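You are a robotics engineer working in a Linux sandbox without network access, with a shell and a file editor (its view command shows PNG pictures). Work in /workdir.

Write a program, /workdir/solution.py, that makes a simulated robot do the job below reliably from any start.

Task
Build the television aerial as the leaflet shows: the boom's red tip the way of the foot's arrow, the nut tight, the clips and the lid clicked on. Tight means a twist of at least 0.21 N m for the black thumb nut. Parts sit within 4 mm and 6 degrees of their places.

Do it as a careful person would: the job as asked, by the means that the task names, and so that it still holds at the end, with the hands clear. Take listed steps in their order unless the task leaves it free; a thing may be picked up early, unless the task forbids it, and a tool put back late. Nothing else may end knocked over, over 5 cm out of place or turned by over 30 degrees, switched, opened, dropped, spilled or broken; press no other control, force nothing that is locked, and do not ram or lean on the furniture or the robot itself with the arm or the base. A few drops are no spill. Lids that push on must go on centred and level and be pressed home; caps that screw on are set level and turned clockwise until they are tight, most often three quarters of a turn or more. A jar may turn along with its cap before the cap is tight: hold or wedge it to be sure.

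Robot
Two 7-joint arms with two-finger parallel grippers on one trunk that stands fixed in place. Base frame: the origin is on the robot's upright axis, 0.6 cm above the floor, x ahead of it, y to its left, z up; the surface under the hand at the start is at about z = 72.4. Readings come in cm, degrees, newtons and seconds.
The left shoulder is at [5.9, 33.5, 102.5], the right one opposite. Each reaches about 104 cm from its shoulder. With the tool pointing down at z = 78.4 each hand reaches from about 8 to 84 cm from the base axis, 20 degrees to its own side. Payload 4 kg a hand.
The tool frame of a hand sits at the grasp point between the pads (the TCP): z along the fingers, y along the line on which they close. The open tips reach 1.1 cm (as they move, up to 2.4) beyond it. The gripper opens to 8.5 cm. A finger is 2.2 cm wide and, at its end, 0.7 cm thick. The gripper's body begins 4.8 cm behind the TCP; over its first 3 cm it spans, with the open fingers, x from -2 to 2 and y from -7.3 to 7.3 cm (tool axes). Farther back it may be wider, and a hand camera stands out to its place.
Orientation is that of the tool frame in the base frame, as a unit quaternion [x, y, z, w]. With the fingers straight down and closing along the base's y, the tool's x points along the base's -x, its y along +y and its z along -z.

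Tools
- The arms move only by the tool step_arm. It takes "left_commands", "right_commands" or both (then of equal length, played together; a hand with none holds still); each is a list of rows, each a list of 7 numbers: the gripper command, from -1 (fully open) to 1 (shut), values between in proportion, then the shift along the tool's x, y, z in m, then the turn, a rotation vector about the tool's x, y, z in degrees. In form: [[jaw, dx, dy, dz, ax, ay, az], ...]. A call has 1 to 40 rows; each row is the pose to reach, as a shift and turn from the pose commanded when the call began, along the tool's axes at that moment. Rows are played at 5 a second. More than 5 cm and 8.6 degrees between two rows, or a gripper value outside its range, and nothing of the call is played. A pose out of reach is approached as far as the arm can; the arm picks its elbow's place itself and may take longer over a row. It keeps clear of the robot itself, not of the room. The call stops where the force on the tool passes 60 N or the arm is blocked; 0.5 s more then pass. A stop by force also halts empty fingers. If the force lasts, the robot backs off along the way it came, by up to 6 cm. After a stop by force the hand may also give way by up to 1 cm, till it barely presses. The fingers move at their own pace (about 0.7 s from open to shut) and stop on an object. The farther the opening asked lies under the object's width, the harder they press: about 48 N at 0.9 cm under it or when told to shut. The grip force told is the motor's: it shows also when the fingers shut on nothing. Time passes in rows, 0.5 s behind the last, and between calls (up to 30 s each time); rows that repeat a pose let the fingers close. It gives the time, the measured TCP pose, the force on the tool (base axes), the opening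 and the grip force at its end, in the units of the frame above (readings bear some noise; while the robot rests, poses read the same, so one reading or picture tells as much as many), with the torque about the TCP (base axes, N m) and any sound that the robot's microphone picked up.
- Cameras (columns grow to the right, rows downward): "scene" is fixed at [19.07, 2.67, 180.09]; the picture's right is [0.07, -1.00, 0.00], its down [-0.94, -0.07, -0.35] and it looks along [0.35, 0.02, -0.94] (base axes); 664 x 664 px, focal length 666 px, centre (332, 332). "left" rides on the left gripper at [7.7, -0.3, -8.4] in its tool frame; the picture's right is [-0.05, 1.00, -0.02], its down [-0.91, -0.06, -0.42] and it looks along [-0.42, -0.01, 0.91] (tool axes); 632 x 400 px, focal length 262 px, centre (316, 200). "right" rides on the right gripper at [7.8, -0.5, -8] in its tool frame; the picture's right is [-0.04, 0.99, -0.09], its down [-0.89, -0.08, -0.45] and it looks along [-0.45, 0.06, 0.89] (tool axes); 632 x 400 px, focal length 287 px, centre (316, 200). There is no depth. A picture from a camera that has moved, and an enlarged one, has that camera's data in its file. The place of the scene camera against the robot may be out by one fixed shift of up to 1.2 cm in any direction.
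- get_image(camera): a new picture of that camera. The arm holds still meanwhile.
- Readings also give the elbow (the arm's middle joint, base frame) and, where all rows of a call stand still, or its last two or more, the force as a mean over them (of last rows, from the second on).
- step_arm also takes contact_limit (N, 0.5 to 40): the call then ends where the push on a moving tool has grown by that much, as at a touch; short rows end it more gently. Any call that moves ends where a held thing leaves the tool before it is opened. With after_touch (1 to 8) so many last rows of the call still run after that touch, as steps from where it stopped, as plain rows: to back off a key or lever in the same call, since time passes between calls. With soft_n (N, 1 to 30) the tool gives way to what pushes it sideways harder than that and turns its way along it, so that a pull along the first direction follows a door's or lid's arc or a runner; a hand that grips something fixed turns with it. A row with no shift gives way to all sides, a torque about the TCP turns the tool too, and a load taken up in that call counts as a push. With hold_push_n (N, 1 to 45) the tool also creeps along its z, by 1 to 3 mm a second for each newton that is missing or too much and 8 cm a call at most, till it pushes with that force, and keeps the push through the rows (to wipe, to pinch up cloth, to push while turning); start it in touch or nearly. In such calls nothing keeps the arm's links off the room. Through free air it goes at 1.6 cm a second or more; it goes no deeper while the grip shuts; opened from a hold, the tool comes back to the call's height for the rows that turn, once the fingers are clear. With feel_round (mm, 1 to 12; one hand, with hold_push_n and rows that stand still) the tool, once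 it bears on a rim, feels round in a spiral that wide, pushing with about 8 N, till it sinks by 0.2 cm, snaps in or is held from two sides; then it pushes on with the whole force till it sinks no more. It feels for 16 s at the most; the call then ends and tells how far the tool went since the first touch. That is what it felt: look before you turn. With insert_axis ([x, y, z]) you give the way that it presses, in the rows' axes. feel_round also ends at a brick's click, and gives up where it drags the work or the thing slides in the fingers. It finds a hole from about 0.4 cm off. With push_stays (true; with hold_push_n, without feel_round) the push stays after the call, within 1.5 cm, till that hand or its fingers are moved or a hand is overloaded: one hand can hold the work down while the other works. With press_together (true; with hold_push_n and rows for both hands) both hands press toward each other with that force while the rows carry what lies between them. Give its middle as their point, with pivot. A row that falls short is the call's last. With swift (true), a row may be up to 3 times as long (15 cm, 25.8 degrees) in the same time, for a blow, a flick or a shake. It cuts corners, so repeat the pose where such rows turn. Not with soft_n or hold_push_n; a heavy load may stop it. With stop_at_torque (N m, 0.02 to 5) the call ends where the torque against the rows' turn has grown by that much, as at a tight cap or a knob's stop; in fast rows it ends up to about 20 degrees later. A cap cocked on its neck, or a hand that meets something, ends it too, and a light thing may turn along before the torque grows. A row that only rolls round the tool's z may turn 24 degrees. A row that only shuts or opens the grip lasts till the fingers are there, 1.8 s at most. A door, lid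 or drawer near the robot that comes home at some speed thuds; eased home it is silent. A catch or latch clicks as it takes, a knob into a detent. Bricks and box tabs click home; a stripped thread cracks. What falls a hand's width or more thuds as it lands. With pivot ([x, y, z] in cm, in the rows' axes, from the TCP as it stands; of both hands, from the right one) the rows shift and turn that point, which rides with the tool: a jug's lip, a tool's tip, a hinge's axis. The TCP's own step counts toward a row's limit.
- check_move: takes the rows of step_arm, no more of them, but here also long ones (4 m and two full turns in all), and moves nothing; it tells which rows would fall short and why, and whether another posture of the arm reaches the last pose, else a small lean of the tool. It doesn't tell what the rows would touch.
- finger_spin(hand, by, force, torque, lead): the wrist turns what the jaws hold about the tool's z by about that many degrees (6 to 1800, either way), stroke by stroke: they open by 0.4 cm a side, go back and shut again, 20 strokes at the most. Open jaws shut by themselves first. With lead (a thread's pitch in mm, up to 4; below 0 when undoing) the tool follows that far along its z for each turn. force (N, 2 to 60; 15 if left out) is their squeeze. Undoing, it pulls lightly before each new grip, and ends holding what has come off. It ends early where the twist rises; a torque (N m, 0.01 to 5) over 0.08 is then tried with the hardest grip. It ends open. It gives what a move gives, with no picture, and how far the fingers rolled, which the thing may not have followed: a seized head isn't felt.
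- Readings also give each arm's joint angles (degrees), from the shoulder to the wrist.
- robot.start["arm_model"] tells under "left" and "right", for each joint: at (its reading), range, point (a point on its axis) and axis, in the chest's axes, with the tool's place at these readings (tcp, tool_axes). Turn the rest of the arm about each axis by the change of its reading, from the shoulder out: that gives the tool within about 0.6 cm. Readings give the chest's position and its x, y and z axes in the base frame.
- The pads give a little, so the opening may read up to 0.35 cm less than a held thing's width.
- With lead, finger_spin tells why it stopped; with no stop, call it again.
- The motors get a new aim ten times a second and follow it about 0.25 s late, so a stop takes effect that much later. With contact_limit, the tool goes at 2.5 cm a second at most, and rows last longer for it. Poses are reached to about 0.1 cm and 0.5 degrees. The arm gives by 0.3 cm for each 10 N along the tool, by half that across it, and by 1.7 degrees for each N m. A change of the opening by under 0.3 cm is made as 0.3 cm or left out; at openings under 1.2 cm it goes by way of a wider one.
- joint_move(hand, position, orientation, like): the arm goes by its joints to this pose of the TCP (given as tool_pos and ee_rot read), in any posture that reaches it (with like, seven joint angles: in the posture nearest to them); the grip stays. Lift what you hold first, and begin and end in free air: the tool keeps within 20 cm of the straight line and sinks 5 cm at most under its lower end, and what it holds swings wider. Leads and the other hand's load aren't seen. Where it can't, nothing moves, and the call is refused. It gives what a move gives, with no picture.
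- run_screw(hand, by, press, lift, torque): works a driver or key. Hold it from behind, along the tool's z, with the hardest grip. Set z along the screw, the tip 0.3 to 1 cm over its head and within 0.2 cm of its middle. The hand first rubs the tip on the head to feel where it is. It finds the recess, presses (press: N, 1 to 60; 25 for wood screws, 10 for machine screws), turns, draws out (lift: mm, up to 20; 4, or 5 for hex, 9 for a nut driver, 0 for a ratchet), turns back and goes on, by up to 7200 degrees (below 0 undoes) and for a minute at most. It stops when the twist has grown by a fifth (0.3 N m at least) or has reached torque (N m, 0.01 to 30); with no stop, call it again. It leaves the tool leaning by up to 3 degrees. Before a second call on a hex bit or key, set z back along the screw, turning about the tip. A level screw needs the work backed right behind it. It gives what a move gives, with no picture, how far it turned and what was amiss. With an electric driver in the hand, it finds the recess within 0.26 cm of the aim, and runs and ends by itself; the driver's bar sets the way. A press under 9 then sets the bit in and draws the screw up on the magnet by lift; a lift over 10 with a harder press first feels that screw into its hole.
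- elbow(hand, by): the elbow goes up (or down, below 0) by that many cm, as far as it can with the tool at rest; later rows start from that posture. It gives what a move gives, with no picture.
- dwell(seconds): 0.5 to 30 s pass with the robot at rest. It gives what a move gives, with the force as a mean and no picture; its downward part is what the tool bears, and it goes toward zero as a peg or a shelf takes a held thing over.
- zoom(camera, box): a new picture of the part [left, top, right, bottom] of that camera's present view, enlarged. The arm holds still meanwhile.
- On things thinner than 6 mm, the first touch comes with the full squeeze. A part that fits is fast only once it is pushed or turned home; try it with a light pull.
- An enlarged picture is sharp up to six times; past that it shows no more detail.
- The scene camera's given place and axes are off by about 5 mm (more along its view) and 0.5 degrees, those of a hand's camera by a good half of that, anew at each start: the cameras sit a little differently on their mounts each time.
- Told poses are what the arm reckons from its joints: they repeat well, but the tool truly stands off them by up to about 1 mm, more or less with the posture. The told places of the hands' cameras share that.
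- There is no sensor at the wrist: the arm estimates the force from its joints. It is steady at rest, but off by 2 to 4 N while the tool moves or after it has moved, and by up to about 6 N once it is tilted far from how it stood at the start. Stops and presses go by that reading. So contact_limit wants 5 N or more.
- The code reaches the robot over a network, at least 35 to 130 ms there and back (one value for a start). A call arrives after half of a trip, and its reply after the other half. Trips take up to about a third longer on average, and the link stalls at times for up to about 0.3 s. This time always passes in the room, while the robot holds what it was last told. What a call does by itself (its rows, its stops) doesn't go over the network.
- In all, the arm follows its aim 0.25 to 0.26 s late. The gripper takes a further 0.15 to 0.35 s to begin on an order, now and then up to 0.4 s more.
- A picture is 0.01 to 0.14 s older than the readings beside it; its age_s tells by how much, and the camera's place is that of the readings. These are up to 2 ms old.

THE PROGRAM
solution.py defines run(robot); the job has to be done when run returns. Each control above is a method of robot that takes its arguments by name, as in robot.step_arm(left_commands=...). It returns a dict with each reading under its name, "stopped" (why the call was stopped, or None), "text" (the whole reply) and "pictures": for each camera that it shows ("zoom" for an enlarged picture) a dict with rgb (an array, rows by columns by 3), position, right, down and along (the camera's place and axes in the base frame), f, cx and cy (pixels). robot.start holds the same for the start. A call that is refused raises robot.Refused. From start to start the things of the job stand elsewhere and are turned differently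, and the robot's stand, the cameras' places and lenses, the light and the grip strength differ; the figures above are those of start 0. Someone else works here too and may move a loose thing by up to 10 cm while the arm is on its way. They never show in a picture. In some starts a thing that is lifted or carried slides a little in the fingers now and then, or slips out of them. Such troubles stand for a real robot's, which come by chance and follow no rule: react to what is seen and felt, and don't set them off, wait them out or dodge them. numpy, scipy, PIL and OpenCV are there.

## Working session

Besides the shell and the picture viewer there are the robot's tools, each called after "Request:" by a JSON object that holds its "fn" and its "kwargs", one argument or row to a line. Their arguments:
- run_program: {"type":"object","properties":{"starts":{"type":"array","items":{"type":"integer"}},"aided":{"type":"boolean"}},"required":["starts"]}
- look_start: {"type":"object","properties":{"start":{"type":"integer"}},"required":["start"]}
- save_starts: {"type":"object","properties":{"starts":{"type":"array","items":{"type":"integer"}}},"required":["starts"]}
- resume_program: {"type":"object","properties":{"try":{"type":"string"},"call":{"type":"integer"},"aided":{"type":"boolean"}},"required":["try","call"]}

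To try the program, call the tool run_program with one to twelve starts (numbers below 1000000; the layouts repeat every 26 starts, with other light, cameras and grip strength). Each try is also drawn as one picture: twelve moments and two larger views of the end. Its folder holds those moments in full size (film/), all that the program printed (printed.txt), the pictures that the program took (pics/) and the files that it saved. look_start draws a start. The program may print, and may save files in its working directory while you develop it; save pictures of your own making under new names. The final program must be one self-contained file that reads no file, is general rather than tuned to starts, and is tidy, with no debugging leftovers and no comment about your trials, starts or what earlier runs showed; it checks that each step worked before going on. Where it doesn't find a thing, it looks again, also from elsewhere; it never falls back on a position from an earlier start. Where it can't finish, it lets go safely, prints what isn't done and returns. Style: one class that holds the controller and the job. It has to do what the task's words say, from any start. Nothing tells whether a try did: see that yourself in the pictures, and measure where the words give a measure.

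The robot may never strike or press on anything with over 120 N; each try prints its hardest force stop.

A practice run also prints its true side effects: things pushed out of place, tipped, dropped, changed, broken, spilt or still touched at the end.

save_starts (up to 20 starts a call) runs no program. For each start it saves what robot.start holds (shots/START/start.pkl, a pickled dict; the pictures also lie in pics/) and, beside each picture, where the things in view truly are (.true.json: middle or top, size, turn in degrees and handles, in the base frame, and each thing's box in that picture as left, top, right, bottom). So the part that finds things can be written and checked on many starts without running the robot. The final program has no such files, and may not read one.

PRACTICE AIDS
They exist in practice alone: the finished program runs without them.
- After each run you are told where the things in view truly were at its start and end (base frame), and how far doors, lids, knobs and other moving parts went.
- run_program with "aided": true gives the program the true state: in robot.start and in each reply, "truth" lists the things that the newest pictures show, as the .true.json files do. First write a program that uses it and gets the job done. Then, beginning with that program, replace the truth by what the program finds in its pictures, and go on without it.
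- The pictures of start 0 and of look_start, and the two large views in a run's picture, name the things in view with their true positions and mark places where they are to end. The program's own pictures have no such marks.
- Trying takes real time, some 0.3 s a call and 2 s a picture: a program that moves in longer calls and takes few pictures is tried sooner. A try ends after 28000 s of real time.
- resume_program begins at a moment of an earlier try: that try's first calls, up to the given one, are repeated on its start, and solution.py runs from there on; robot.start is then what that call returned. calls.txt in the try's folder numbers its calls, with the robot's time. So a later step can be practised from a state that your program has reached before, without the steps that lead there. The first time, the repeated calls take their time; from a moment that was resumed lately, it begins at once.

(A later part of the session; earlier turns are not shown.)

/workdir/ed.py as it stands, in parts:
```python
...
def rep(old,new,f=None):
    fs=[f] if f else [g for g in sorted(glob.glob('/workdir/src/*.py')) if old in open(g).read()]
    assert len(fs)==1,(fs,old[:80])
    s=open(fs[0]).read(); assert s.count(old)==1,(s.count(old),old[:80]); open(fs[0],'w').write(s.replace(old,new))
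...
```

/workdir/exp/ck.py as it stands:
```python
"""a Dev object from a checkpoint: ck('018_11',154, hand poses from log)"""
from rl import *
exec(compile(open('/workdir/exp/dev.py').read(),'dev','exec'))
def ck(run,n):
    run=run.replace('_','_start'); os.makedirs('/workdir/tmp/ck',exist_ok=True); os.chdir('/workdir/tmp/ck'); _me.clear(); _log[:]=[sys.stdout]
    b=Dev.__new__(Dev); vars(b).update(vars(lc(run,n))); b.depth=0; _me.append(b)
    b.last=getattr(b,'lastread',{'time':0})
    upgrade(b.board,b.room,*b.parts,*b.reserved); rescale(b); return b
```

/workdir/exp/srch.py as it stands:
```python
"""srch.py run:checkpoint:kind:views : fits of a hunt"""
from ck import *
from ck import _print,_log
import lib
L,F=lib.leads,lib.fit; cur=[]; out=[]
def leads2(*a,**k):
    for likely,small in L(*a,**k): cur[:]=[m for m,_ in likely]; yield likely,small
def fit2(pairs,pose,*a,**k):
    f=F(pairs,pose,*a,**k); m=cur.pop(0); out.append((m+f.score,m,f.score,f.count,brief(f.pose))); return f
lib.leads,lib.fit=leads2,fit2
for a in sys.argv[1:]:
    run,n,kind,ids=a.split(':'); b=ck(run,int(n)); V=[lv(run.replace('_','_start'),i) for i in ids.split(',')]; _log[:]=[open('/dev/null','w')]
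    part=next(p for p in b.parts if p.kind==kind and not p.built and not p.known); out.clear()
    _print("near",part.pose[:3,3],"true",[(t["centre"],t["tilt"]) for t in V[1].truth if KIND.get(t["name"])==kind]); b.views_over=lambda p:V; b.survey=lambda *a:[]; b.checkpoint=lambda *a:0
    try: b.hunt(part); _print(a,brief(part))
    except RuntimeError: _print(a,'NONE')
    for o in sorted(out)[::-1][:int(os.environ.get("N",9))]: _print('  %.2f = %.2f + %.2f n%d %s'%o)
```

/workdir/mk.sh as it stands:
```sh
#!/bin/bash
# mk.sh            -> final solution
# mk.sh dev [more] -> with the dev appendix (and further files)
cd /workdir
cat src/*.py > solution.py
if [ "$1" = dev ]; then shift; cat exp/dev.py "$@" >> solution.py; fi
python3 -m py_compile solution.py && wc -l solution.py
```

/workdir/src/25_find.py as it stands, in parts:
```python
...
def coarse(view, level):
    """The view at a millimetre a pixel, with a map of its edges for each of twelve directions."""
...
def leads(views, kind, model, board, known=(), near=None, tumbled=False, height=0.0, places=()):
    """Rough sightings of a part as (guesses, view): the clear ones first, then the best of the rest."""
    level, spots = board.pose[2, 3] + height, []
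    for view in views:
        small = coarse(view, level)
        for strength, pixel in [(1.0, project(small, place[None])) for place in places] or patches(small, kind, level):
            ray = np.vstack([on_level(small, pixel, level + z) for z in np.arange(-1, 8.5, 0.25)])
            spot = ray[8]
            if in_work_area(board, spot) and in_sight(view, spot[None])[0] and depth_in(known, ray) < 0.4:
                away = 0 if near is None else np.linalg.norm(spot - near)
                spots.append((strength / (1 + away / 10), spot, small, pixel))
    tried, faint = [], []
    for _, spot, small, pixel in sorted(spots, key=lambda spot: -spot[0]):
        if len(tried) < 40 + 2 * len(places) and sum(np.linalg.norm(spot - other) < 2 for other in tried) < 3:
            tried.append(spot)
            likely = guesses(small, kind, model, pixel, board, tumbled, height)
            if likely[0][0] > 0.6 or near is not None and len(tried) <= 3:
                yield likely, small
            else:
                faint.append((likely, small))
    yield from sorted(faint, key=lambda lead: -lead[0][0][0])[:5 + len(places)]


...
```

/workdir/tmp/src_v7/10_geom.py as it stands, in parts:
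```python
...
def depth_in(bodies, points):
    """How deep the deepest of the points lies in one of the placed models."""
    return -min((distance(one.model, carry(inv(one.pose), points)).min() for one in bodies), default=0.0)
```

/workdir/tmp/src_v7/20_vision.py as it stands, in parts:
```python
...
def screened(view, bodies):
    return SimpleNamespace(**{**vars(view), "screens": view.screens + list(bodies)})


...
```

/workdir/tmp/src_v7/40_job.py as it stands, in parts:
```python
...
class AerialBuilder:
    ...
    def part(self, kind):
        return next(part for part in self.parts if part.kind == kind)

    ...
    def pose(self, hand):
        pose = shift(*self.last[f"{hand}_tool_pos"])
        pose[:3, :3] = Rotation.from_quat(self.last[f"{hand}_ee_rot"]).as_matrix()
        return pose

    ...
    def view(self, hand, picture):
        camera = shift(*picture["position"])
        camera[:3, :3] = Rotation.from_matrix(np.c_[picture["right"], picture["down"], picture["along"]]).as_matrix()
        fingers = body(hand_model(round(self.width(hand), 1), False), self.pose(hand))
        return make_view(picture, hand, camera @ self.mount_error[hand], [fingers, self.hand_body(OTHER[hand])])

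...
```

```bash
cd /workdir; ./lg.sh 027_29 500 506 170 | grep "find\|refit blue"; cd exp; N=3 OMP_NUM_THREADS=1 python3 srch.py 027_29:480:blue:489,495,501 | sed 's/ true.*//'; sed -n '/^def search/,$p' ../src/25_find.py
```

```text
501 find blue [489,495,501] None blueP(38.04 -1.75 75.58 y116.8 t40.9) ERR [-0.02 0.12 -0.14] yaw 116.8/-50.0 tilt 40.9/44 z [71.3,82.3] cpu 11
506 refit blueP(37.95 -1.96 75.72 y116.4 t43.8) sc 0.84 ERR [-0.17 0.03 -0.06] yaw 116.4/-50.0 tilt 43.8/44 z [71.3,82.3] sc 0.84 n274 mv [-0.08 -0.21 0.13] 6.0
near [34.72 -1.26 84.15]
027_29:480:blue:489,495,501 blueP(39.24 -1.47 73.96 y120.8 t17.5)
  1.07 = 0.51 + 0.56 n314 P(39.24 -1.47 73.96 y120.8 t17.5)
  0.97 = 0.47 + 0.51 n371 P(38.61 -0.77 74.48 y113.4 t26.2)
  0.97 = 0.48 + 0.49 n352 P(40.52 0.67 79.92 y124.0 t8.7)
def search(views, kind, model, board, known=(), mirages=(), near=None, tumbled=False, perches=(Perch(0),), wary=False):
    """The best fit of a part to the views that is neither a known part nor a mirage, or None.

    near is where it was last. A part that has tumbled may lie on any face, and also on the foot or the boom.
    """
    best, best_merit, anchor = None, 1.34 if wary and kind in PLAIN else 1.08, anchor_of(kind, model)
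    others = [part for part in known if not (tumbled and part.kind in ("foot", "boom"))]
    if tumbled:
        views = [screened(view, [part for part in known if part.built]) for view in views]
    sightings = [leads(views, kind, model, board, others, near, tumbled, *perch) for perch in perches]
    for likely, small in itertools.chain(*sightings):
        own = [view for view in views if view.hand == small.hand]
        for match, pose in likely[:4]:
            if match < 0.8 * likely[0][0]:
                break
            if tumbled:
                pose = propped([view.coarse for view in own], model, pose, anchor, small.eye)
            found = fit([(model, view) for view in own], pose, 0.25, tilt_doubt(kind, 6), anchor,
                        0.8 * unit(carry(pose, anchor) - small.eye))
            spot = carry(found.pose, anchor)
            nearness = 0 if near is None else max(1 - np.linalg.norm((spot - near)[:2]) / 18, 0)
            merit = match + found.score + 0.06 * nearness
            taken = [*known, *mirages] if merit < SURE else known
            if (merit > best_merit and has_colour(own, kind, spot, board)
                    and depth_in(taken, spot) < 0.1 and clearance([body(model, found.pose)], taken) > -0.45):
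                best, best_merit = found, merit
        if best_merit > (SURE if kind in PLAIN else 1.3):
            break
    return best
```

```bash
cd /workdir; cp -r src tmp/src_v8; cat > tmp/e.py <<'EOF'
import sys; sys.path.insert(0,'/workdir')
from ed import *
rep('''    if tumbled:
        views = [screened(view, [part for part in known if part.built]) for view in views]
''','')
rep('''        own = [view for view in views if view.hand == small.hand]
        for match, pose''','''        own = [screened(view, [part for part in known if part.built]) for view in views if view.hand == small.hand]
        for match, pose''')
EOF
python3 tmp/e.py; cd exp; export OMP_NUM_THREADS=1; (python3 rehunt2.py 0 > ../tmp/h0.txt 2>&1 &); (python3 rehunt2.py 1 > ../tmp/h1.txt 2>&1 &); sleep 10; for i in $(seq 185); do grep -q total ../tmp/h0.txt && grep -q total ../tmp/h1.txt && break; sleep 3; done; cat ../tmp/h0.txt ../tmp/h1.txt
```

```text
27_29:349 lid tilt; 32_50:363 lid tilt; 32_50:613 yellow none; 35_9:433 lid WRONG; 35_9:470 lid WRONG; total 68 280s
27_35:846 orange WRONG; 32_37:609 lid WRONG; 32_48:279 nut none; 32_48:432 nut WRONG; 32_48:738 nut none; 32_48:883 nut none; 32_48:1035 nut none; 32_48:1356 nut none; 32_66:198 nut WRONG; 32_86:412 balun WRONG; 32_86:512 blue none; 35_10:359 balun WRONG; 35_10:429 balun WRONG; 35_10:452 balun WRONG; 35_10:553 orange none; 35_5:590 lid tilt; 35_7:357 lid WRONG; total 84 341s
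```

```bash
cd /workdir; cat > tmp/e.py <<'EOF'
import sys; sys.path.insert(0,'/workdir')
from ed import *
rep('''    others = [part for part in known if not (tumbled and part.kind in ("foot", "boom"))]
    sightings = [leads(views, kind, model, board, others,''','''    sightings = [leads(views, kind, model, board, known,''')
rep('''    level, spots = board.pose[2, 3] + height, []
    for view in views:
        small = coarse(view, level)
''','''    level, spots = board.pose[2, 3] + height, []
    others = [part for part in known if not (tumbled and part.kind in ("foot", "boom"))]
    for view in views:
        small = screened(coarse(view, level), [part for part in known if part.built])
''')
rep('depth_in(known, ray)','depth_in(others, ray)')
EOF
python3 tmp/e.py; cd exp; export OMP_NUM_THREADS=1; (python3 rehunt2.py 0 > ../tmp/h0.txt 2>&1 &); (python3 rehunt2.py 1 > ../tmp/h1.txt 2>&1 &); sleep 10; for i in $(seq 185); do grep -q total ../tmp/h0.txt && grep -q total ../tmp/h1.txt && break; sleep 3; done; cat ../tmp/h0.txt ../tmp/h1.txt
```

```text
27_29:349 lid tilt; 27_29:480 blue tilt; 32_50:363 lid tilt; 32_50:613 yellow none; 35_9:433 lid none; 35_9:470 lid WRONG; total 68 358s
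27_35:423 lid WRONG; 27_35:846 orange WRONG; 32_37:609 lid none; 32_48:279 nut none; 32_48:432 nut WRONG; 32_48:738 nut none; 32_48:883 nut none; 32_48:1035 nut none; 32_48:1356 nut none; 32_66:198 nut WRONG; 32_86:412 balun WRONG; 32_86:512 blue none; 35_10:452 balun WRONG; 35_10:553 orange none; 35_5:590 lid tilt; 35_7:357 lid WRONG; total 84 381s
```

```bash
cd /workdir; cp tmp/src_v8/*.py src/; grep -c "0.1, -0.2\|nearness\|looks_hollow" src/*.py; awk 'length>120{print FILENAME": "FNR}' src/*.py
cd exp; export OMP_NUM_THREADS=1; (timeout 500 python3 dry.py $(seq 100 112) > ../tmp/d0.txt 2>&1 &); timeout 500 python3 dry.py $(seq 113 125) > ../tmp/d1.txt 2>&1; sleep 45; cat ../tmp/d0.txt ../tmp/d1.txt | grep -c "aerial is built"; cat ../tmp/d0.txt ../tmp/d1.txt | grep -v "aerial is built\|stage 15.*lim 0"; cd ..; cat > tmp/res.py <<'EOF'
RESUME = "035_6:504 035_5:590 035_1:259 035_10:359"
STOP_AFTER = None
EOF
for p in 6:504 5:590 1:259 10:359; do ls runs/035_start${p%:*}/c/${p#*:}.pkl; done; ./mk.sh dev tmp/res.py
```

```text
src/10_geom.py:0
src/15_parts.py:0
src/20_vision.py:0
src/25_find.py:4
src/30_plan.py:1
src/40_job.py:0
26
runs/035_start6/c/504.pkl
runs/035_start5/c/590.pkl
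runs/035_start1/c/259.pkl
runs/035_start10/c/359.pkl
1981 solution.py
```

Request:
{"fn": "resume_program", "kwargs": {
  "try": "035_start6",
  "call": 504,
  "aided": true
}}

```text
start 6: the program ran to its end; ended at 1035 s after 31 calls; force stops 0; side effects: none; picture: runs/036_start6/film.png
truly, at the start (base frame, cm): aerial foot middle [70.0, 14.4, 78.8], turned 76.0 degrees; aerial boom middle [59.5, 5.5, 75.6], turned 89.0 degrees; green balun board middle [62.6, 28.7, 75.4], turned 65.0 degrees; black thumb nut middle [66.5, -34.2, 74.8], turned -153.0 degrees; long reflector rod middle [70.2, 48.1, 74.7], turned -100.0 degrees; folded dipole loop middle [70.9, 35.9, 76.3], turned 100.0 degrees; grey dipole lid middle [73.2, 29.9, 75.3], turned 92.0 degrees; blue director rod middle [57.4, -27.4, 76.2], turned -84.0 degrees; blue director rod middle [78.9, -20.4, 75.4], turned 52.0 degrees; yellow director rod middle [79.3, -30.9, 75.4], turned -44.0 degrees; yellow director rod middle [60.3, -21.8, 76.2], turned -70.0 degrees; orange director rod middle [62.0, -17.3, 76.2], turned 105.0 degrees; orange director rod middle [63.9, -7.1, 75.4], turned 3.0 degrees; green work board middle [69.4, 5.7, 74.2], turned -93.0 degrees
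truly, at the end (base frame, cm): aerial foot middle [41.5, 3.0, 78.0], turned 87.0 degrees; aerial boom middle [41.5, 3.3, 80.5], turned 87.0 degrees; black thumb nut middle [41.5, 3.0, 82.0], turned -117.0 degrees; long reflector rod middle [40.7, -16.1, 81.3], turned 86.0 degrees; folded dipole loop middle [40.9, -10.2, 81.5], turned 86.0 degrees; grey dipole lid middle [40.9, -10.3, 83.5], turned 86.0 degrees; blue director rod middle [47.4, -31.4, 74.7], turned 52.0 degrees; blue director rod middle [41.3, -0.5, 81.5], turned -92.0 degrees; yellow director rod middle [79.3, -30.9, 75.4], turned -45.0 degrees; yellow director rod middle [41.7, 7.5, 81.7], turned -91.0 degrees; orange director rod middle [62.0, -17.3, 76.2], turned 105.0 degrees; orange director rod middle [63.9, -7.1, 75.4], turned 3.0 degrees; green work board middle [69.4, 5.7, 74.2], turned -93.0 degrees
end: stage 13 calls 535 t 1034.4 cpu 4 MB 136
```

Request:
{"fn": "resume_program", "kwargs": {
  "try": "035_start5",
  "call": 590,
  "aided": true
}}

```text
start 5: the program ran to its end; ended at 1318 s after 88 calls; force stops 0; side effects: none; picture: runs/037_start5/film.png
truly, at the start (base frame, cm): aerial foot middle [70.3, 8.3, 77.1], turned 98.0 degrees; aerial boom middle [52.8, 5.3, 73.9], turned 88.0 degrees; green balun board middle [71.2, 46.9, 73.7], turned 109.0 degrees; black thumb nut middle [56.7, -8.5, 73.9], turned -71.0 degrees; long reflector rod middle [64.2, 43.2, 74.5], turned 75.0 degrees; folded dipole loop middle [71.1, 31.9, 74.6], turned -113.0 degrees; grey dipole lid middle [60.2, 21.6, 73.6], turned 135.0 degrees; blue director rod middle [54.3, -29.8, 73.8], turned 5.0 degrees; blue director rod middle [61.6, -20.4, 73.8], turned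 83.0 degrees; yellow director rod middle [70.3, -20.0, 74.5], turned -13.0 degrees; yellow director rod middle [37.9, -11.8, 73.0], turned 179.0 degrees; orange director rod middle [57.0, -18.0, 74.5], turned 83.0 degrees; orange director rod middle [75.2, -36.3, 73.1], turned -60.0 degrees; green work board middle [63.5, 6.7, 72.5], turned -92.0 degrees; red valve middle [56.0, 52.6, 75.7], turned -166.0 degrees
truly, at the end (base frame, cm): aerial foot middle [36.9, 3.4, 76.3], turned 87.0 degrees; aerial boom middle [36.9, 3.7, 78.8], turned 88.0 degrees; black thumb nut middle [36.9, 3.4, 80.3], turned 112.0 degrees; long reflector rod middle [36.1, -15.7, 79.9], turned 88.0 degrees; folded dipole loop middle [36.4, -9.8, 80.1], turned -92.0 degrees; grey dipole lid middle [36.4, -9.8, 82.0], turned -92.0 degrees; blue director rod middle [54.4, -29.9, 73.8], turned 4.0 degrees; blue director rod middle [61.8, -20.6, 73.8], turned 109.0 degrees; yellow director rod middle [70.3, -19.9, 74.5], turned -13.0 degrees; yellow director rod middle [62.4, -14.3, 74.5], turned 87.0 degrees; orange director rod middle [59.4, -11.0, 74.0], turned 119.0 degrees; orange director rod middle [75.2, -36.3, 73.1], turned -60.0 degrees; green work board middle [63.5, 6.7, 72.5], turned -92.0 degrees; red valve middle [56.0, 52.6, 75.7], turned -166.0 degrees
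[622] right hand was held up on its way; end: stage 10 calls 678 t 1318.3 cpu 8 MB 222
```

Request:
{"fn": "resume_program", "kwargs": {
  "try": "035_start1",
  "call": 259,
  "aided": true
}}

```text
start 1: the program ran to its end; ended at 588 s after 141 calls; force stops 0; side effects: none; picture: runs/038_start1/film.png
truly, at the start (base frame, cm): aerial foot middle [62.2, -13.0, 78.2], turned -89.0 degrees; aerial boom middle [50.3, -5.4, 75.3], turned 88.0 degrees; green balun board middle [56.5, 11.7, 75.1], turned -159.0 degrees; black thumb nut middle [75.2, -39.7, 75.2], turned -68.0 degrees; long reflector rod middle [61.1, 30.6, 75.8], turned 79.0 degrees; folded dipole loop middle [61.0, 24.0, 75.9], turned 77.0 degrees; grey dipole lid middle [60.6, 18.1, 75.0], turned 158.0 degrees; blue director rod middle [52.3, -39.8, 75.1], turned -176.0 degrees; blue director rod middle [47.1, -44.6, 75.1], turned -19.0 degrees; yellow director rod middle [71.3, -48.4, 74.5], turned -100.0 degrees; yellow director rod middle [60.5, -44.4, 75.1], turned -63.0 degrees; orange director rod middle [52.9, -29.4, 75.8], turned 84.0 degrees; orange director rod middle [70.8, -28.9, 75.1], turned 87.0 degrees; green work board middle [61.8, -5.5, 74.0], turned -92.0 degrees; aerial leaflet middle [88.3, -7.0, 86.3], turned -92.0 degrees; red valve middle [60.4, 42.6, 77.7], turned -112.0 degrees
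truly, at the end (base frame, cm): aerial foot middle [34.2, 2.9, 77.4], turned 88.0 degrees; aerial boom middle [34.2, 3.1, 79.7], turned 87.0 degrees; green balun board middle [56.5, 11.7, 75.1], turned -159.0 degrees; black thumb nut middle [75.2, -39.7, 75.2], turned -68.0 degrees; long reflector rod middle [61.1, 30.6, 75.8], turned 79.0 degrees; folded dipole loop middle [61.0, 24.0, 75.9], turned 77.0 degrees; grey dipole lid middle [60.6, 18.1, 75.0], turned 158.0 degrees; blue director rod middle [52.3, -39.8, 75.1], turned -177.0 degrees; blue director rod middle [47.1, -44.6, 75.1], turned -20.0 degrees; yellow director rod middle [70.9, -48.6, 74.5], turned -95.0 degrees; yellow director rod middle [60.6, -44.4, 75.1], turned -63.0 degrees; orange director rod middle [52.9, -29.4, 75.8], turned 84.0 degrees; orange director rod middle [70.8, -28.9, 75.1], turned 88.0 degrees; green work board middle [61.8, -5.5, 74.0], turned -92.0 degrees; aerial leaflet middle [88.3, -7.0, 86.3], turned -92.0 degrees
[281] no way to grip boom; [285] no way to grip boom; [296] boom slipped; [301] foot has been moved; [323] boom isn't where it was; end: stage 5 calls 400 t 588.2 cpu 47 MB 210
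```

Request:
{"fn": "resume_program", "kwargs": {
  "try": "035_start10",
  "call": 359,
  "aided": true
}}

```text
start 10: the program ran to its end; ended at 932 s after 88 calls; force stops 0; side effects: none; picture: runs/039_start10/film.png
truly, at the start (base frame, cm): aerial foot middle [69.9, 8.7, 78.4], turned -40.0 degrees; aerial boom middle [52.8, 6.1, 75.2], turned 93.0 degrees; green balun board middle [58.2, 29.7, 75.1], turned -2.0 degrees; black thumb nut middle [59.4, 21.7, 75.2], turned -161.0 degrees; long reflector rod middle [63.6, 45.9, 75.1], turned 75.0 degrees; folded dipole loop middle [62.6, 39.3, 76.0], turned -91.0 degrees; grey dipole lid middle [69.0, 31.5, 75.0], turned -145.0 degrees; blue director rod middle [57.2, -16.6, 75.8], turned 94.0 degrees; blue director rod middle [78.7, -29.5, 75.1], turned -110.0 degrees; yellow director rod middle [74.9, -15.9, 75.1], turned -159.0 degrees; yellow director rod middle [42.5, -15.2, 74.3], turned -111.0 degrees; orange director rod middle [56.1, -21.7, 75.8], turned 88.0 degrees; orange director rod middle [62.6, -34.2, 74.9], turned -88.0 degrees; red valve middle [58.2, 54.8, 77.6], turned -107.0 degrees; green work board middle [63.5, 6.8, 73.9], turned -87.0 degrees; tall glass valve middle [64.2, 55.0, 79.2], turned -117.0 degrees
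truly, at the end (base frame, cm): aerial foot middle [37.0, 2.8, 77.7], turned 96.0 degrees; aerial boom middle [37.0, 3.1, 80.2], turned 96.0 degrees; green balun board middle [38.4, -10.3, 82.7], turned -84.0 degrees; black thumb nut middle [37.0, 2.8, 81.7], turned -13.0 degrees; long reflector rod middle [38.9, -16.2, 81.3], turned 95.0 degrees; folded dipole loop middle [38.3, -10.4, 81.4], turned -84.0 degrees; grey dipole lid middle [69.0, 31.5, 75.0], turned -145.0 degrees; blue director rod middle [57.2, -16.6, 75.8], turned 94.0 degrees; blue director rod middle [78.7, -29.5, 75.1], turned -112.0 degrees; yellow director rod middle [74.9, -15.9, 75.1], turned -159.0 degrees; yellow director rod middle [66.9, -23.1, 75.1], turned 3.0 degrees; orange director rod middle [56.1, -21.7, 75.8], turned 88.0 degrees; orange director rod middle [62.6, -34.3, 74.9], turned -88.0 degrees; red valve middle [58.2, 54.8, 77.6], turned -107.0 degrees; green work board middle [63.5, 6.8, 73.9], turned -87.0 degrees; black metal valve middle [57.9, 60.6, 77.4], turned -47.0 degrees
[381] no way to grip balun; [385] no way to grip balun; end: stage 9 calls 447 t 932.0 cpu 12 MB 199
```

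```bash
cd /workdir && cat mk.sh && ls src tmp | head -80 && wc -l src/* && diff -r src tmp/src_v8 && echo same
```

```text
#!/bin/bash
# mk.sh            -> final solution
# mk.sh dev [more] -> with the dev appendix (and further files)
cd /workdir
cat src/*.py > solution.py
if [ "$1" = dev ]; then shift; cat exp/dev.py "$@" >> solution.py; fi
python3 -m py_compile solution.py && wc -l solution.py
src:
10_geom.py
15_parts.py
20_vision.py
25_find.py
30_plan.py
40_job.py

tmp:
D.pkl
R0.pkl
R1.pkl
a.png
b.png
ck
d0.txt
d1.txt
dry
e.py
e1.py
e2.py
flat0.pkl
flat1.pkl
h0.txt
h0_base.txt
h1.txt
h1_base.txt
hard
o1
o2
o3
o4
res.py
s0.txt
seed.py
src_v1
src_v2
src_v3
src_v4
src_v5
src_v6
src_v7
src_v8
st0.pkl
st1.pkl
st100.pkl
st101.pkl
st102.pkl
st103.pkl
st104.pkl
st105.pkl
st106.pkl
st107.pkl
st108.pkl
st109.pkl
st11.pkl
st110.pkl
st111.pkl
st112.pkl
st113.pkl
st114.pkl
st115.pkl
st116.pkl
st117.pkl
st118.pkl
st119.pkl
st12.pkl
st120.pkl
st121.pkl
st122.pkl
st123.pkl
st124.pkl
st125.pkl
st2.pkl
st26.pkl
st3.pkl
st34.pkl
st4.pkl
st6.pkl
st8.pkl
  218 src/10_geom.py
   85 src/15_parts.py
  113 src/20_vision.py
  287 src/25_find.py
  200 src/30_plan.py
  935 src/40_job.py
 1838 total
same
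```

```bash
cd /workdir && cat src/10_geom.py src/15_parts.py
```

```text
"""Builds the television aerial of the leaflet with two arms.

The parts are found by fitting solid models to the edges in the hand cameras' pictures.
Lengths are in cm, angles in degrees, forces in N; a pose is a 4 x 4 matrix in the base frame.
"""
import itertools
from collections import namedtuple
from contextlib import suppress
from functools import lru_cache, partial
from types import SimpleNamespace

import cv2
import numpy as np
from scipy import ndimage
from scipy.spatial.transform import Rotation, Slerp

# ---------------------------------------------------------------- poses

UP = np.array([0.0, 0.0, 1.0])


def unit(v):
    return v / np.maximum(np.linalg.norm(v, axis=-1, keepdims=True), 1e-9)


def wrap(angle):
    return (angle + 180.0) % 360.0 - 180.0


def shift(x=0.0, y=0.0, z=0.0):
    pose = np.eye(4)
    pose[:3, 3] = x, y, z
    return pose


def turn(x=0.0, y=0.0, z=0.0):
    """The pose of a rotation vector."""
    pose = np.eye(4)
    pose[:3, :3] = cv2.Rodrigues(np.radians([x, y, z]))[0]
    return pose


def turn_of(pose):
    return np.degrees(Rotation.from_matrix(pose[:3, :3]).as_rotvec())


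def placed(pose, point):
    """The same orientation at another point."""
    return shift(*(point - pose[:3, 3])) @ pose


def carry(pose, points):
    return np.asarray(points, float) @ pose[:3, :3].T + pose[:3, 3]


def heading(v):
    return np.degrees(np.arctan2(v[1], v[0]))


def tilt(pose):
    return np.degrees(np.arccos(np.clip(pose[2, 2], -1, 1)))


def levelled(pose):
    """The pose with its steepest axis set upright."""
    axis = pose[:3, np.abs(pose[2, :3]).argmax()]
    across = np.cross(axis * np.sign(axis[2]), UP)
    return placed(turn(*unit(across) * np.degrees(np.arcsin(np.linalg.norm(across)))) @ pose, pose[:3, 3])


def apart(a, b):
    return np.linalg.norm(a[:3, 3] - b[:3, 3])


def tool_pose(point, yaw, lean=(0.0, 0.0)):
    """A downward tool: its x has the heading yaw, then the fingers lean toward +x and +y."""
    return shift(*point) @ turn(lean[1], -lean[0]) @ turn(z=yaw) @ turn(x=180)


def yaw_and_lean(pose):
    lean = unit(pose[:2, 2]) * (180.0 - tilt(pose))
    return heading((turn(-lean[1], lean[0]) @ pose)[:3, 0]), lean


inv = np.linalg.inv

# ---------------------------------------------------------------- solid models


def box(x, y, z):
    """A block; each extent is (from, to) or a half width."""
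    span = np.array([(-e, e) if np.isscalar(e) else sorted(e) for e in (x, y, z)], float)
    return shift(*span.mean(1)), np.diff(span)[:, 0] / 2, False


def tube(a, b, radius):
    a, b = np.array(a, float), np.array(b, float)
    axis = unit(b - a)
    pose = shift(*(a + b) / 2) @ turn(z=heading(axis)) @ turn(y=np.degrees(np.arccos(axis[2])))
    return pose, np.array([radius, radius, np.linalg.norm(b - a) / 2]), True


def ring(x, y, z, radius):
    corners = int(np.clip(radius * 26, 10, 36))
    angles = np.linspace(0, 2 * np.pi, corners + 1)
    radius = radius / np.cos(np.pi / corners)
    return [(x + radius * np.cos(a), y + radius * np.sin(a), z) for a in angles]


def in_solids(model, points):
    """The points in each solid's own axes, as [axis, solid, point]."""
    offsets = np.reshape(points, (-1, 3)).T - model.frames[:, :3, 3:]
    return (model.frames[:, :3, :3].swapaxes(1, 2) @ offsets).swapaxes(0, 1)


def distance(model, points):
    """Signed distance from the model's surface to each point."""
    local, halves, tubes = in_solids(model, points), model.halves.T[..., None], model.tubes
    out = np.abs(local) - halves
    out[0, tubes] = np.linalg.norm(local[:2, tubes], axis=0) - halves[0, tubes]
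    out[1, tubes] = -1e3
    return (np.linalg.norm(np.maximum(out, 0), axis=0) + np.minimum(out.max(0), 0)).min(0)


def hidden(model, points, eye, grow=-0.02):
    """Which points the model hides from the eye."""
    size = model.halves.T[..., None] + grow
    start = in_solids(model, points) / size
    ray = in_solids(model, eye) / size - start + 1e-9
    low, high = (-1 - start) / ray, (1 - start) / ray
    near = np.maximum(np.minimum(low, high).max(0), 0)
    far = np.minimum(np.maximum(low, high).min(0), 1)
    start, ray = start[:2], ray[:2]
    closest = np.clip(-(start * ray).sum(0) / (ray * ray).sum(0), near, far)
    within = np.linalg.norm(start + closest * ray, axis=0) < 1
    return ((near < far) & (within | ~model.tubes[:, None])).any(0)


def make_model(solids, lines=(), scale=1.0, pitch=0.3):
    """Solids, with points along their edges, their outlines and the lines drawn on them."""
    frames = np.reshape([solid[0] for solid in solids], (-1, 4, 4))
    halves = np.reshape([solid[1] for solid in solids], (-1, 3))
    model = SimpleNamespace(frames=frames, halves=halves, tubes=np.array([solid[2] for solid in solids], bool))
    rows = []

    def sample(a, b, radius=0.0):
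        length = np.linalg.norm(b - a)
        count = max(1, round(length / (pitch * max(1.0, length / 3) ** 0.6)))
        points = a + np.outer((np.arange(count) + 0.5) / count, b - a)
        return np.c_[points, np.tile([*unit(b - a), radius], (count, 1))]

    lines = [np.array(line, float) for line in lines]
    for pose, half, is_tube in solids:
        if is_tube:
            ends = carry(pose, [-half[2] * UP, half[2] * UP])
            rows += [sample(*ends, half[0]), sample(*ends, -half[0])]
            for z in (-half[2], half[2]):
                rim = ring(0, 0, z, half[0])
                if distance(model, carry(pose, np.multiply(rim, [0.7, 0.7, 1.03]))).min() > 0:
                    lines.append(carry(pose, rim))
            continue
        for axis, u, v in itertools.product(range(3), (-1, 1), (-1, 1)):
            edge = sample(*carry(pose, half * np.roll([[-1, u, v], [1, u, v]], axis, 1)))
            probes = np.roll([[0, -u, v], [0, u, v], [0, u, -v]], axis, 1) @ pose[:3, :3].T
            filled = sum(distance(model, edge[:, :3] + 0.01 * p) < 0 for p in probes)
            rows.append(edge[filled % 2 == 0])
    rows += [sample(a, b) for line in lines for a, b in zip(line, line[1:])]
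    rows = np.vstack(rows)
    model.points, model.tangents, model.radii = rows[:, :3] * scale, rows[:, 3:6], rows[:, 6] * scale
    model.low, model.high = model.points.min(0), model.points.max(0)
    model.middle, model.scale = (model.low + model.high) / 2, scale
    frames[:, :3, 3] *= scale
    halves *= scale
    return model


def joined(things, frame):
    """One model of several placed ones, in the given frame."""
    models, poses = [thing.model for thing in things], [inv(frame) @ thing.pose for thing in things]
    return SimpleNamespace(
        frames=np.vstack([pose @ model.frames for model, pose in zip(models, poses)]),
        points=np.vstack([carry(pose, model.points) for model, pose in zip(models, poses)]),
        tangents=np.vstack([model.tangents @ pose[:3, :3].T for model, pose in zip(models, poses)]),
        **{name: np.concatenate([vars(model)[name] for model in models]) for name in ("halves", "tubes", "radii")})


def body(model, pose):
    return SimpleNamespace(model=model, pose=pose)


def displaced(bodies, motion):
    return [body(one.model, motion @ one.pose) for one in bodies]


def clearance(bodies, others, far=3.0):
    """Least distance, from -0.5 up to far, between two groups of placed models; below zero where they overlap."""
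    least = far
    for pair in sorted(itertools.product(bodies, others), key=lambda pair: apart(pair[0].pose, pair[1].pose)):
        for solid, probe in (pair, pair[::-1]):
            points, reach = carry(inv(solid.pose) @ probe.pose, probe.model.points), max(least, 0) + 1.5
            near = ((points > solid.model.low - reach) & (points < solid.model.high + reach)).all(1)
            if near.any():
                least = min(least, (distance(solid.model, points[near]) - thickness(probe.model)[near]).min())
            if least < -0.5:
                return -0.5
    return least


def thickness(model):
    """Wires are probed by their axes, stout cylinders by their rims."""
    return np.where(np.abs(model.radii) < 0.5, np.abs(model.radii), 0.0)


def depth_in(bodies, points):
    """How deep the deepest of the points lies in one of the placed models."""
    return -min((distance(one.model, carry(inv(one.pose), points)).min() for one in bodies), default=0.0)


# ---------------------------------------------------------------- the kit, at its nominal size
# Each part's frame has its origin on the underside, x along the boom and z up.

ROD_LENGTH = {"reflector": 24.0, "blue": 14.0, "yellow": 12.5, "orange": 11.0}
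RIBS = {"dipole": (-12.8,), "reflector": (-18.5,), "blue": (-7.6, -3.4), "yellow": (4.4, 8.8),
        "orange": (13.2, 17.6)}
PRESS_HEIGHT = {"dipole": 1.93, "lid": 1.35}
SIDES = (-1, 1)


@lru_cache(maxsize=None)
def part_model(kind, scale):
    solids = [box(0.79, (side * 0.82, side * 1.18), (0, 1.0)) for side in SIDES]
    lines = []
    if kind in ROD_LENGTH:
        solids += [box(0.79, 1.18, (1.0, 2.98))]
        solids += [tube((0, side * 1.18, 2.35), (0, side * ROD_LENGTH[kind] / 2, 2.35), 0.34) for side in SIDES]
    elif kind == "dipole":
        solids += [box(0.79, 1.18, (1.0, 1.7)), box(2.0, 2.3, (1.7, 1.93))]
        bend = [(1.2 * np.cos(a), 9.0 + 1.2 * np.sin(a)) for a in np.linspace(0, np.pi, 5)]
        for side in SIDES:
            wire = [(x, side * y, 2.5) for x, y in [(1.2, 2.3), *bend, (-1.2, 2.3)]]
            solids += [tube(a, b, 0.29) for a, b in zip(wire, wire[1:])]
            solids += [box((side * 1.77, side * 2.0), 2.3, (1.93, 3.3)),
                       box(1.77, (side * 2.07, side * 2.3), (1.93, 3.3))]
    elif kind == "foot":
        solids = [box(8.44, 5.44, (0, 1.2)), tube((0, 0, 1.2), (0, 0, 5.0), 1.2), box(1.59, 1.21, (5.0, 5.5)),
                  tube((0, 0, 5.5), (0, 0, 7.75), 0.31)]
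        for side in SIDES:
            solids += [box(1.59, (side * 0.95, side * 1.21), (5.5, 6.4)),
                       box(1.59, (side * 0.79, side * 0.95), (5.5, 6.1))]
        lines = [[(4.33, 1.1, 1.2), (7.03, 0, 1.2), (4.33, -1.1, 1.2), (4.33, 1.1, 1.2)], ring(0, 0, 8.1, 0.21)]
    elif kind == "boom":
        solids = [box((-20.0, 19.4), 0.74, (0, 1.5)), box((19.4, 20.6), 0.78, (-0.03, 1.53))]
        lines = [ring(0, 0, z, 0.36) for z in (0, 1.5)]
        for x in itertools.chain(*RIBS.values()):
            solids += [box((x - 0.21, x + 0.21), 0.61, (1.5, 1.6))]
            lines += [[(x, -0.61, 1.9), (x, 0.61, 1.9)]]
    elif kind == "nut":
        solids = [tube((0, 0, 0.6), (0, 0, 1.8), 1.4), tube((0, 0, 0), (0, 0, 0.6), 0.85)]
        lines = [ring(0, 0, z, 0.31) for z in (0, 1.8)]
    elif kind == "lid":
        solids = [box(2.27, 2.57, (0, 1.35))]
        lines = [[(2.06 * u, 2.36 * v, 0) for u, v in ((1, 1), (1, -1), (-1, -1), (-1, 1), (1, 1))]]
    else:
        solids = [box(1.58, 1.88, (0, 0.16)), box(0.62, 0.7, (0.16, 1.48))]
        lines = [ring(1.1 * u, 1.4 * v, 0.16, 0.28) for u in SIDES for v in SIDES]
        lines += [[(-0.62, y + side * 0.05, 1.56), (0.62, y + side * 0.05, 1.56)]
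                  for y in (-0.35, 0, 0.35) for side in SIDES]
    return make_model(solids, lines, scale)


def tip_reach(opening):
    """How far the fingertips stand out beyond the TCP."""
    return np.sqrt(5.63 ** 2 - (opening / 2 - 0.6) ** 2) - 3.19


@lru_cache(maxsize=None)
def pad_model(opening):
    """Those edges of the finger pads that the hand's camera sees."""
    tip, lines = tip_reach(opening), []
    root, corner = tip - 3.75, tip - 0.45
    for side in SIDES:
        inner, lining, outer = (side * (opening / 2 + depth) for depth in (0, 0.15, 0.657))
        lines += [[(1.1, lining, corner), (1.1, lining, root), (1.1, outer, root), (1.1, outer, corner)],
                  [(0.97, inner, tip - 0.173), (0.97, outer, tip - 0.173)],
                  [(0.6, inner, tip), (-0.6, inner, tip)], [(-1.1, inner, corner), (-1.1, inner, root)]]
    return make_model([], lines, pitch=0.1)


@lru_cache(maxsize=None)
def hand_model(opening, whole=True):
    """The gripper; whole, also its camera and the wrist."""
    half, tip = opening / 2, tip_reach(opening)
    solids = [box(1.95, 6.3 + half / 4, (-9.5, -4.8)), box(3.8, 4.3, (-16, -7.5))]
    for side in SIDES:
        solids += [box(1.1, (side * half, side * (half + 0.7)), (tip - 3.75, tip)),
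                   box(0.75, (side * half, side * (half + 1.35)), (tip - 3.75, tip - 0.65)),
                   box(1.95, (side * half, side * (half + 3.3)), (-4.8, tip - 3.75))]
    if whole:
        solids += [box((3.8, 11.0), 2.5, (-13, -7.3)), box((3.8, 7.2), 4.6, (-17.5, -13)),
                   box((-6.5, -3.8), 2.0, (-13.5, -9)), box(4.0, 4.0, (-26, -16)), box(5.0, 5.0, (-36, -26))]
    return make_model(solids, pitch=0.5)
```

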